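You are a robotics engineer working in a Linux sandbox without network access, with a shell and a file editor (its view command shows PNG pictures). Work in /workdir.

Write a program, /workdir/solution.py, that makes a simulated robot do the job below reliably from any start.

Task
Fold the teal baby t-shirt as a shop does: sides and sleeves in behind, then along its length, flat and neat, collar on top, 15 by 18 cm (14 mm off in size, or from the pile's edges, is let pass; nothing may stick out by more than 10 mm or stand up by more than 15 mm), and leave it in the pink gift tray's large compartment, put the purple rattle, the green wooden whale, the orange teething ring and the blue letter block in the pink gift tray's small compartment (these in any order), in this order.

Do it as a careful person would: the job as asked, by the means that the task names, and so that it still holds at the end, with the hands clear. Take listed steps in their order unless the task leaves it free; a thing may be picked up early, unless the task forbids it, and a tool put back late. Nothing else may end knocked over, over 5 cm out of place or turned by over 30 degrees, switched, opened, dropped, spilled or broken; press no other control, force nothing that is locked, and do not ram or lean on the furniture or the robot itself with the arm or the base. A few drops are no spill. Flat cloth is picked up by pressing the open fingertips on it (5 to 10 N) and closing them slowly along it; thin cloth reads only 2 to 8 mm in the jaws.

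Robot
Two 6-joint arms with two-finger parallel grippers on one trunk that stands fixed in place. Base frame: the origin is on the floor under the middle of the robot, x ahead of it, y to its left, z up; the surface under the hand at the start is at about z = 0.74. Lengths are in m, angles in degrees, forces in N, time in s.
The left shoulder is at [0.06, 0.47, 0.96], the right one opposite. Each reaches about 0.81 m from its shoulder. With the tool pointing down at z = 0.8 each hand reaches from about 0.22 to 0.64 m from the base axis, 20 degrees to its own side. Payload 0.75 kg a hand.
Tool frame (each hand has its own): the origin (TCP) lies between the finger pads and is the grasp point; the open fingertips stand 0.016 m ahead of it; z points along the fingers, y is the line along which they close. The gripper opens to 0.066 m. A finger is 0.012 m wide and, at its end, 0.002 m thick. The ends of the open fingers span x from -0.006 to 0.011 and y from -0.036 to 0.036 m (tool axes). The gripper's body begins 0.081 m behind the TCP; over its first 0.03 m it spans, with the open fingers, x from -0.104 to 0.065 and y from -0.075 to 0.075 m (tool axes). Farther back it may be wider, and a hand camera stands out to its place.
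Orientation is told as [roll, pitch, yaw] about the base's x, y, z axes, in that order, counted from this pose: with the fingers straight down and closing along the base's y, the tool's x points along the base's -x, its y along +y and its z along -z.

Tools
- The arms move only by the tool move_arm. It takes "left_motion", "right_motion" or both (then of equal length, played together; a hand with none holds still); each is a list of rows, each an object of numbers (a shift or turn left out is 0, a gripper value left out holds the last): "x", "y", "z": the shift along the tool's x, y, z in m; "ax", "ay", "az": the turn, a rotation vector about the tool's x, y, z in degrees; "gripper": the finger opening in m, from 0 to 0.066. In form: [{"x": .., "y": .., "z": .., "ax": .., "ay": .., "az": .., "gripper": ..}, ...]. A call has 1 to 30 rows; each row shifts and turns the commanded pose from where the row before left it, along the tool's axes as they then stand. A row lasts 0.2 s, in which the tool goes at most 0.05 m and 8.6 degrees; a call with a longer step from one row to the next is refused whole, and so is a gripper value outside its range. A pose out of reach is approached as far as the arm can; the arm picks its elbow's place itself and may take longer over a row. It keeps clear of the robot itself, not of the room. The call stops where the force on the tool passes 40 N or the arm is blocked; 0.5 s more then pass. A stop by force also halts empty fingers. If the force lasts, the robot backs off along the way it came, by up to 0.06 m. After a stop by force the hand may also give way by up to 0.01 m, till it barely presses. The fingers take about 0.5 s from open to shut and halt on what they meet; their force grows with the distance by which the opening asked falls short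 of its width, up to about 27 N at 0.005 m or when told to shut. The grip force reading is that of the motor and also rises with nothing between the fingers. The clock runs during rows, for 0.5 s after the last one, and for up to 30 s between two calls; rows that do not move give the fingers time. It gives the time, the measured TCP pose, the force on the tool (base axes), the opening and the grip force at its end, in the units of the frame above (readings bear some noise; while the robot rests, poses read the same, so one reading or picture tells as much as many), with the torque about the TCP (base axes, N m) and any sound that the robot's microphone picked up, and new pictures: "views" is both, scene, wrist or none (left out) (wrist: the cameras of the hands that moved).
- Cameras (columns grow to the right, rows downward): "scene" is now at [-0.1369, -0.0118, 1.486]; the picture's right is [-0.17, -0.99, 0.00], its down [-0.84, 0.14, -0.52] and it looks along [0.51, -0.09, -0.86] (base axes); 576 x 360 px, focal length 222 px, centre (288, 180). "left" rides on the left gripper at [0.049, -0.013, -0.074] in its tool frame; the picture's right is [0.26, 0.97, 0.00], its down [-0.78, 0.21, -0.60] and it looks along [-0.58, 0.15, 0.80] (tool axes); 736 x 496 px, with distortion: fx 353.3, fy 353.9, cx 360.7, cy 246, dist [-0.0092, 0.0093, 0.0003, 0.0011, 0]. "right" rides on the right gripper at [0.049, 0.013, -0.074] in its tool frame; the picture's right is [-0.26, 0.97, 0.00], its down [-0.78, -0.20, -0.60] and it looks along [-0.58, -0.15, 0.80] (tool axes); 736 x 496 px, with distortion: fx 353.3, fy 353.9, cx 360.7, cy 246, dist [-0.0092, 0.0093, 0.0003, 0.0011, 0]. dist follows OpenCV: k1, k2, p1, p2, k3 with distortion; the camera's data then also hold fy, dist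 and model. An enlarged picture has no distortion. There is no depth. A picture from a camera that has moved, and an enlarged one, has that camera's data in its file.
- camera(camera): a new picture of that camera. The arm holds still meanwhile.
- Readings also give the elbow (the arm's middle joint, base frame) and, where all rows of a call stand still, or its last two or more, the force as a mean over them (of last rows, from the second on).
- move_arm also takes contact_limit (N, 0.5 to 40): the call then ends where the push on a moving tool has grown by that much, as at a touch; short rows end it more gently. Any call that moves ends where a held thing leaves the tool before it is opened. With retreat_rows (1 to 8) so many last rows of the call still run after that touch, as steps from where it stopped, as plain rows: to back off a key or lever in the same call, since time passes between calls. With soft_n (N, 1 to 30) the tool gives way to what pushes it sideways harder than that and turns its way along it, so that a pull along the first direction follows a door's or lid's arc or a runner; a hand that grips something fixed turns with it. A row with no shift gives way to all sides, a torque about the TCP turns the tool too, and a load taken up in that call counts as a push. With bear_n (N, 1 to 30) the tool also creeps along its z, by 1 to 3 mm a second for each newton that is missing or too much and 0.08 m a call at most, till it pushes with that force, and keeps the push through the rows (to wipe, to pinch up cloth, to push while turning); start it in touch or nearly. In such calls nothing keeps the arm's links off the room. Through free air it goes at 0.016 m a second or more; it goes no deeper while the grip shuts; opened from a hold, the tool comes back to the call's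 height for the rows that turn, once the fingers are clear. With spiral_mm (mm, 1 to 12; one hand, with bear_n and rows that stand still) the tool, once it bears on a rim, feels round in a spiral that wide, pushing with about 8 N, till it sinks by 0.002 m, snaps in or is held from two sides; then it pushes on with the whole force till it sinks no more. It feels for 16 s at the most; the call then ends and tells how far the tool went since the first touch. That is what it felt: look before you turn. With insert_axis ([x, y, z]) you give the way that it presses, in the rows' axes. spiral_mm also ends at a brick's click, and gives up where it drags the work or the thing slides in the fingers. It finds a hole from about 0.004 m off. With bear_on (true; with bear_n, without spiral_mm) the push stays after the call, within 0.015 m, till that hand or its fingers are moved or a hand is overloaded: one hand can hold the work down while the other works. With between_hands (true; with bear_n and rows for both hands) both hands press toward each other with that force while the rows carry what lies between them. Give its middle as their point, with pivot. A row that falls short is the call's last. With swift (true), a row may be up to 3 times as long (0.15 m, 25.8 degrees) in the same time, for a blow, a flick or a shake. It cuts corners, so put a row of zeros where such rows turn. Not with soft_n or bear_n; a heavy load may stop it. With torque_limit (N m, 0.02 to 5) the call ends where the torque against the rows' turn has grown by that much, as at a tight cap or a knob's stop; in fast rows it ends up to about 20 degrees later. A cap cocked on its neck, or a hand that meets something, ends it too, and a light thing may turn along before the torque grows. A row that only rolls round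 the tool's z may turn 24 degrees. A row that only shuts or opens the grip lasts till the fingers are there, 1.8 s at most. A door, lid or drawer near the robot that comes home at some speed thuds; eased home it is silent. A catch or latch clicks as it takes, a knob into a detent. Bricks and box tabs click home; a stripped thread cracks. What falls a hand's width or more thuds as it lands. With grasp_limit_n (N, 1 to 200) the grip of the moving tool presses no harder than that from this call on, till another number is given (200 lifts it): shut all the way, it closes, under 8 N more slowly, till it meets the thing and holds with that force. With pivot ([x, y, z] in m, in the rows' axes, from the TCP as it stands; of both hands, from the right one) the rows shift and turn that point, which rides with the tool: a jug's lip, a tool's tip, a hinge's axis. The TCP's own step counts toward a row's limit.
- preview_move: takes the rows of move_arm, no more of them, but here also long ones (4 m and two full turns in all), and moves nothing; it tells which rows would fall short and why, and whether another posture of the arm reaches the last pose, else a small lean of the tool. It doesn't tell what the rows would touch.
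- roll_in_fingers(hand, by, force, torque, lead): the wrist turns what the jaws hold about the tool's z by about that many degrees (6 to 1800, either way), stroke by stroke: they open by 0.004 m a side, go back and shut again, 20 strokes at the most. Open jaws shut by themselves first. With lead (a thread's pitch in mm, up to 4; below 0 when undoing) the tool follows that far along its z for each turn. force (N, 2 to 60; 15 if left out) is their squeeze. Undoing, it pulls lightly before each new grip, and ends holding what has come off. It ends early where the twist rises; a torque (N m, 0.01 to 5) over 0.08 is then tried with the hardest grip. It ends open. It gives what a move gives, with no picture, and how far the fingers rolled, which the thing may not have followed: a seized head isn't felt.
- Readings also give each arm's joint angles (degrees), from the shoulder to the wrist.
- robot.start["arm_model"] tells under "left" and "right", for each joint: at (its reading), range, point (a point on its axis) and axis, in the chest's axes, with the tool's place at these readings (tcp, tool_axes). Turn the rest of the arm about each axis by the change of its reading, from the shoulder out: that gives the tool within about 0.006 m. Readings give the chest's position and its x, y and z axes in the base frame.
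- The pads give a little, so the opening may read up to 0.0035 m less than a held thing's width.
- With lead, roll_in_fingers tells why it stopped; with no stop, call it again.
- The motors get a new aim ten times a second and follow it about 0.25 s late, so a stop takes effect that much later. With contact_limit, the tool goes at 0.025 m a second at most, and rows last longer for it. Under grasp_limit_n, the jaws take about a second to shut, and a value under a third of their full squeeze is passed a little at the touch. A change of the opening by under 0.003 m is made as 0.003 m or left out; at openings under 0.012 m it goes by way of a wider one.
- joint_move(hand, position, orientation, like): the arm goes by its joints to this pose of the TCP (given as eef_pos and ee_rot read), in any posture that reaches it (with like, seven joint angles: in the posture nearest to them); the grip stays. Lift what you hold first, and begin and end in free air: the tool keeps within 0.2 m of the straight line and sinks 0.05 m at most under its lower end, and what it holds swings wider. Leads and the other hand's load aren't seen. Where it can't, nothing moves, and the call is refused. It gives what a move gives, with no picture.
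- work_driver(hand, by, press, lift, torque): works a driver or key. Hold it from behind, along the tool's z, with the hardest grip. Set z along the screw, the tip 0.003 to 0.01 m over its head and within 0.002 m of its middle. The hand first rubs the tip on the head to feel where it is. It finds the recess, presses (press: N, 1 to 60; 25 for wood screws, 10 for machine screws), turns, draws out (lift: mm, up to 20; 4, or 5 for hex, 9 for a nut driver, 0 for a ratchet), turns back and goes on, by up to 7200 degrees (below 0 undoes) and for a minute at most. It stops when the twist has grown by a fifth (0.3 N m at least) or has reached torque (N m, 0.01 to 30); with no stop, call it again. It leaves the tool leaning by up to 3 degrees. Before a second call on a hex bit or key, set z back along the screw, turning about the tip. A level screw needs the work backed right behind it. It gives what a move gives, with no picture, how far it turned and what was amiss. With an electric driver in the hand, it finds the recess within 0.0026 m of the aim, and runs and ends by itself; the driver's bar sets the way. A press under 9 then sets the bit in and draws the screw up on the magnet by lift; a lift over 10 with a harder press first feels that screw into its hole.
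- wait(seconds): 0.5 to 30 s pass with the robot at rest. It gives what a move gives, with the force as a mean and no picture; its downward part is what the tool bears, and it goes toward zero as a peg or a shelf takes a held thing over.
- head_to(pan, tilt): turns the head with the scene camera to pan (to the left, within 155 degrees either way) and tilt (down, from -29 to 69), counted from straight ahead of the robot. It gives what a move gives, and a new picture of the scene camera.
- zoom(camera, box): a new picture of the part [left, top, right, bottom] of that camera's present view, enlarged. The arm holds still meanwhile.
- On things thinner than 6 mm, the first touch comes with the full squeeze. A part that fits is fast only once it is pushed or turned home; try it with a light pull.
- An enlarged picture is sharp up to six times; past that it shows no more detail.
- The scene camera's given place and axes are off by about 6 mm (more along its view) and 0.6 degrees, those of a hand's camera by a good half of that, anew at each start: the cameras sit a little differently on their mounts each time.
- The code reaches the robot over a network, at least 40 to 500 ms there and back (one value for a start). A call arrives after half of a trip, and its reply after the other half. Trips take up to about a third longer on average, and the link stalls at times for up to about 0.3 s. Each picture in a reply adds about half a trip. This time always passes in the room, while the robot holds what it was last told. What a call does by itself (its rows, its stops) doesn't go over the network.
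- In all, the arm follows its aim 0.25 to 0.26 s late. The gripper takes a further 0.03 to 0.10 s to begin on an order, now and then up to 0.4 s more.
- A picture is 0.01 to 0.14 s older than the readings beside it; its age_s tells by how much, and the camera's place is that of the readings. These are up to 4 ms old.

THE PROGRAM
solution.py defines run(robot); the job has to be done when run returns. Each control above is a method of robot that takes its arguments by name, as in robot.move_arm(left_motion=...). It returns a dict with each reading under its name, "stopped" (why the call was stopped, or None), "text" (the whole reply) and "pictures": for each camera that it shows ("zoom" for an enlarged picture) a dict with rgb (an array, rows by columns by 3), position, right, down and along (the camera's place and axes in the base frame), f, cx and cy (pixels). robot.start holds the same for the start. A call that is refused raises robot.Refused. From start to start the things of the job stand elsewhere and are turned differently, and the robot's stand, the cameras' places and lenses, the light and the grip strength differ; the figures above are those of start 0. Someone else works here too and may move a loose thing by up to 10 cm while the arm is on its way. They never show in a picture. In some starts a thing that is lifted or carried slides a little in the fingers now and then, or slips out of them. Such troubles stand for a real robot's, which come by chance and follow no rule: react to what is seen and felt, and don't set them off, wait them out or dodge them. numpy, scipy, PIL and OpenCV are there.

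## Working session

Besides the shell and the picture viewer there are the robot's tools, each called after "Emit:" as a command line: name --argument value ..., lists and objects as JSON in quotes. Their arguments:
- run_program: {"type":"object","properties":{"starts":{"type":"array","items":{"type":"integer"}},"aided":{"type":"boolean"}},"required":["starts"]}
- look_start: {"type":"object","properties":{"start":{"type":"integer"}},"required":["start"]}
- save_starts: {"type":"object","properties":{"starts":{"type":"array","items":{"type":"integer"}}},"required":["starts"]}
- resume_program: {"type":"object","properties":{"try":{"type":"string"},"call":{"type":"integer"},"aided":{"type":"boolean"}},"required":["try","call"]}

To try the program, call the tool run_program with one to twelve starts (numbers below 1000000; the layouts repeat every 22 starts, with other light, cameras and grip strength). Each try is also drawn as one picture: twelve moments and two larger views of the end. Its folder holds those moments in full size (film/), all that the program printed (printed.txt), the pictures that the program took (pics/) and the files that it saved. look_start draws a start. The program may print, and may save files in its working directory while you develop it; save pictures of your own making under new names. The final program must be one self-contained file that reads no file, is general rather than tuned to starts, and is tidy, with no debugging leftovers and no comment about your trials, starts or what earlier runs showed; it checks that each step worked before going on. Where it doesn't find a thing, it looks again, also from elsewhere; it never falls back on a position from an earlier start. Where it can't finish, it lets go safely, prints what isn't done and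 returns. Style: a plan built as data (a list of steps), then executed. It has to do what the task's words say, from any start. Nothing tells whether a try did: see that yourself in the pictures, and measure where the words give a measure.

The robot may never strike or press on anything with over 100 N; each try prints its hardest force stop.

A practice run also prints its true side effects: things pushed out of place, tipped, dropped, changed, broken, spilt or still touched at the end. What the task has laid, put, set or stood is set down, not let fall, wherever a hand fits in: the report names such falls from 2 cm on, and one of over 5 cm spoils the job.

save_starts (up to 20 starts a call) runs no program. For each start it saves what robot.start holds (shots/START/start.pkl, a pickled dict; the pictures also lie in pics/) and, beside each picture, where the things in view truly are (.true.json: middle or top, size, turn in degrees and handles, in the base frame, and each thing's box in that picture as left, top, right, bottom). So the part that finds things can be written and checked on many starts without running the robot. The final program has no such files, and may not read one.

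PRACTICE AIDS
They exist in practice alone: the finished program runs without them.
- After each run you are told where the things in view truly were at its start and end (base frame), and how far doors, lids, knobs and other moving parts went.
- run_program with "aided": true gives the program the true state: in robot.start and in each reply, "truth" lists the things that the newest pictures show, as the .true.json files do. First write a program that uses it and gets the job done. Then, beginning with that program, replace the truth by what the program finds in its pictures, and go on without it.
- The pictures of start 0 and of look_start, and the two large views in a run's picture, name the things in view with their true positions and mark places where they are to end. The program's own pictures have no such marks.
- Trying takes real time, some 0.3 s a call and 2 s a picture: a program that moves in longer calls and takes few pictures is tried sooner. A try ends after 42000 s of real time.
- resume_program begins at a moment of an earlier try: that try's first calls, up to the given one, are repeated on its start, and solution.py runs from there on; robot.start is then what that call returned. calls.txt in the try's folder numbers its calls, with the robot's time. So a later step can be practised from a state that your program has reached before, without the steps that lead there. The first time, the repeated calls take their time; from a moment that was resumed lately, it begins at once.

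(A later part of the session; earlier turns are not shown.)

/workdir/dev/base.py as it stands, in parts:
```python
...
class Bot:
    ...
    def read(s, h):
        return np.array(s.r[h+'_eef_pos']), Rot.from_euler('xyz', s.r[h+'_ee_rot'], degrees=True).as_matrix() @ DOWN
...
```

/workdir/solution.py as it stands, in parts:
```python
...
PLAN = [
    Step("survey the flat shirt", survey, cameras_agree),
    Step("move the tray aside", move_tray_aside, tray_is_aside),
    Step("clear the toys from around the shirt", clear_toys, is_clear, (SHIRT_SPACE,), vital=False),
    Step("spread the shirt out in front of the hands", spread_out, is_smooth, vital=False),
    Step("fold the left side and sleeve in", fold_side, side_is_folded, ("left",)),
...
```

Emit:
resume_program --try "053_start2224" --call 404 --aided true

```text
start 2224: the program ran to its end; ended at 495 s after 1 calls; force stops 0; side effects: none; picture: runs/068_start2224/film.png
truly, at the start (base frame, m): pink gift tray's large compartment top [0.517, -0.375, 0.744], turned -70.0 degrees; teal baby t-shirt middle [0.46, 0.01, 0.742], its own corners (two of the hem, then the upper outer ends) [[0.277, -0.124, 0.742], [0.279, 0.146, 0.745], [0.549, 0.218, 0.743], [0.546, -0.2, 0.743]], the middle of its top edge [0.62, 0.009, 0.742], 100% lying open; purple rattle middle [0.405, 0.292, 0.756], turned -153.0 degrees; pink gift tray's small compartment top [0.673, -0.319, 0.744], turned -70.0 degrees; green wooden whale middle [0.648, 0.408, 0.75], turned -99.0 degrees; orange teething ring middle [0.633, 0.252, 0.748], turned 97.0 degrees; blue letter block middle [0.381, 0.467, 0.758], turned 141.0 degrees; pink gift tray middle [0.571, -0.355, 0.765], turned -70.0 degrees
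truly, at the end (base frame, m): pink gift tray's large compartment top [0.522, -0.375, 0.744], turned -70.0 degrees; teal baby t-shirt middle [0.552, -0.366, 0.755], its own corners (two of the hem, then the upper outer ends) [[0.472, -0.404, 0.756], [0.456, -0.37, 0.753], [0.565, -0.425, 0.757], [0.518, -0.321, 0.753]], the middle of its top edge [0.473, -0.404, 0.759], 26% lying open; purple rattle middle [0.701, -0.378, 0.76], turned -161.0 degrees; pink gift tray's small compartment top [0.678, -0.317, 0.744], turned -70.0 degrees; green wooden whale middle [0.69, -0.329, 0.754], turned -157.0 degrees; orange teething ring middle [0.637, -0.285, 0.752], turned 155.0 degrees; blue letter block middle [0.689, -0.264, 0.762], turned -160.0 degrees; blue marble box middle [0.34, -0.755, 0.758], turned -85.0 degrees; pink gift tray middle [0.577, -0.355, 0.765], turned -70.0 degrees; green puzzle box middle [0.44, -0.755, 0.758], turned -93.0 degrees
SHIRT mean z 0.755 top_z 0.772 corners [[0.48, -0.452, 0.758], [0.642, -0.404, 0.757], [0.588, -0.275, 0.761], [0.446, -0.322, 0.746]]
```

```bash
cd /workdir && cp dev/final_053.py solution.py && cmp solution.py runs/053_start2224/solution.py && echo "solution.py is the tested program"
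```

```text
solution.py is the tested program
```

```bash
cd /workdir && cmp solution.py runs/053_start2224/solution.py && echo "solution.py is the tested program"; python3 -c "exec(open('solution.py').read()); print('loads,', len(PLAN), 'steps')"; grep -nE "open\(|truth|dbg|imwrite|pickle" solution.py; for d in runs/053_*; do echo "$d: $(tr '\n' '|' < $d/printed.txt)"; done
```

```text
solution.py is the tested program
loads, 18 steps
runs/053_start110074: All steps are done.|
runs/053_start17099: All steps are done.|
runs/053_start198031: Trying to fold the right side and sleeve in: the left hand holds no cloth|Not yet done: fold the right side and sleeve in|Trying to fold the right side and sleeve in: the left hand holds no cloth|Not yet done: fold the right side and sleeve in|All steps are done.|
runs/053_start2224: All steps are done.|
runs/053_start286164: All steps are done.|
runs/053_start33028: All steps are done.|
runs/053_start374254: All steps are done.|
runs/053_start51597: All steps are done.|
runs/053_start550299: Trying to fold the left side and sleeve in: the right hand holds no cloth|Not yet done: fold the left side and sleeve in|All steps are done.|
runs/053_start7330: All steps are done.|
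runs/053_start733296: All steps are done.|
runs/053_start902389: All steps are done.|
```

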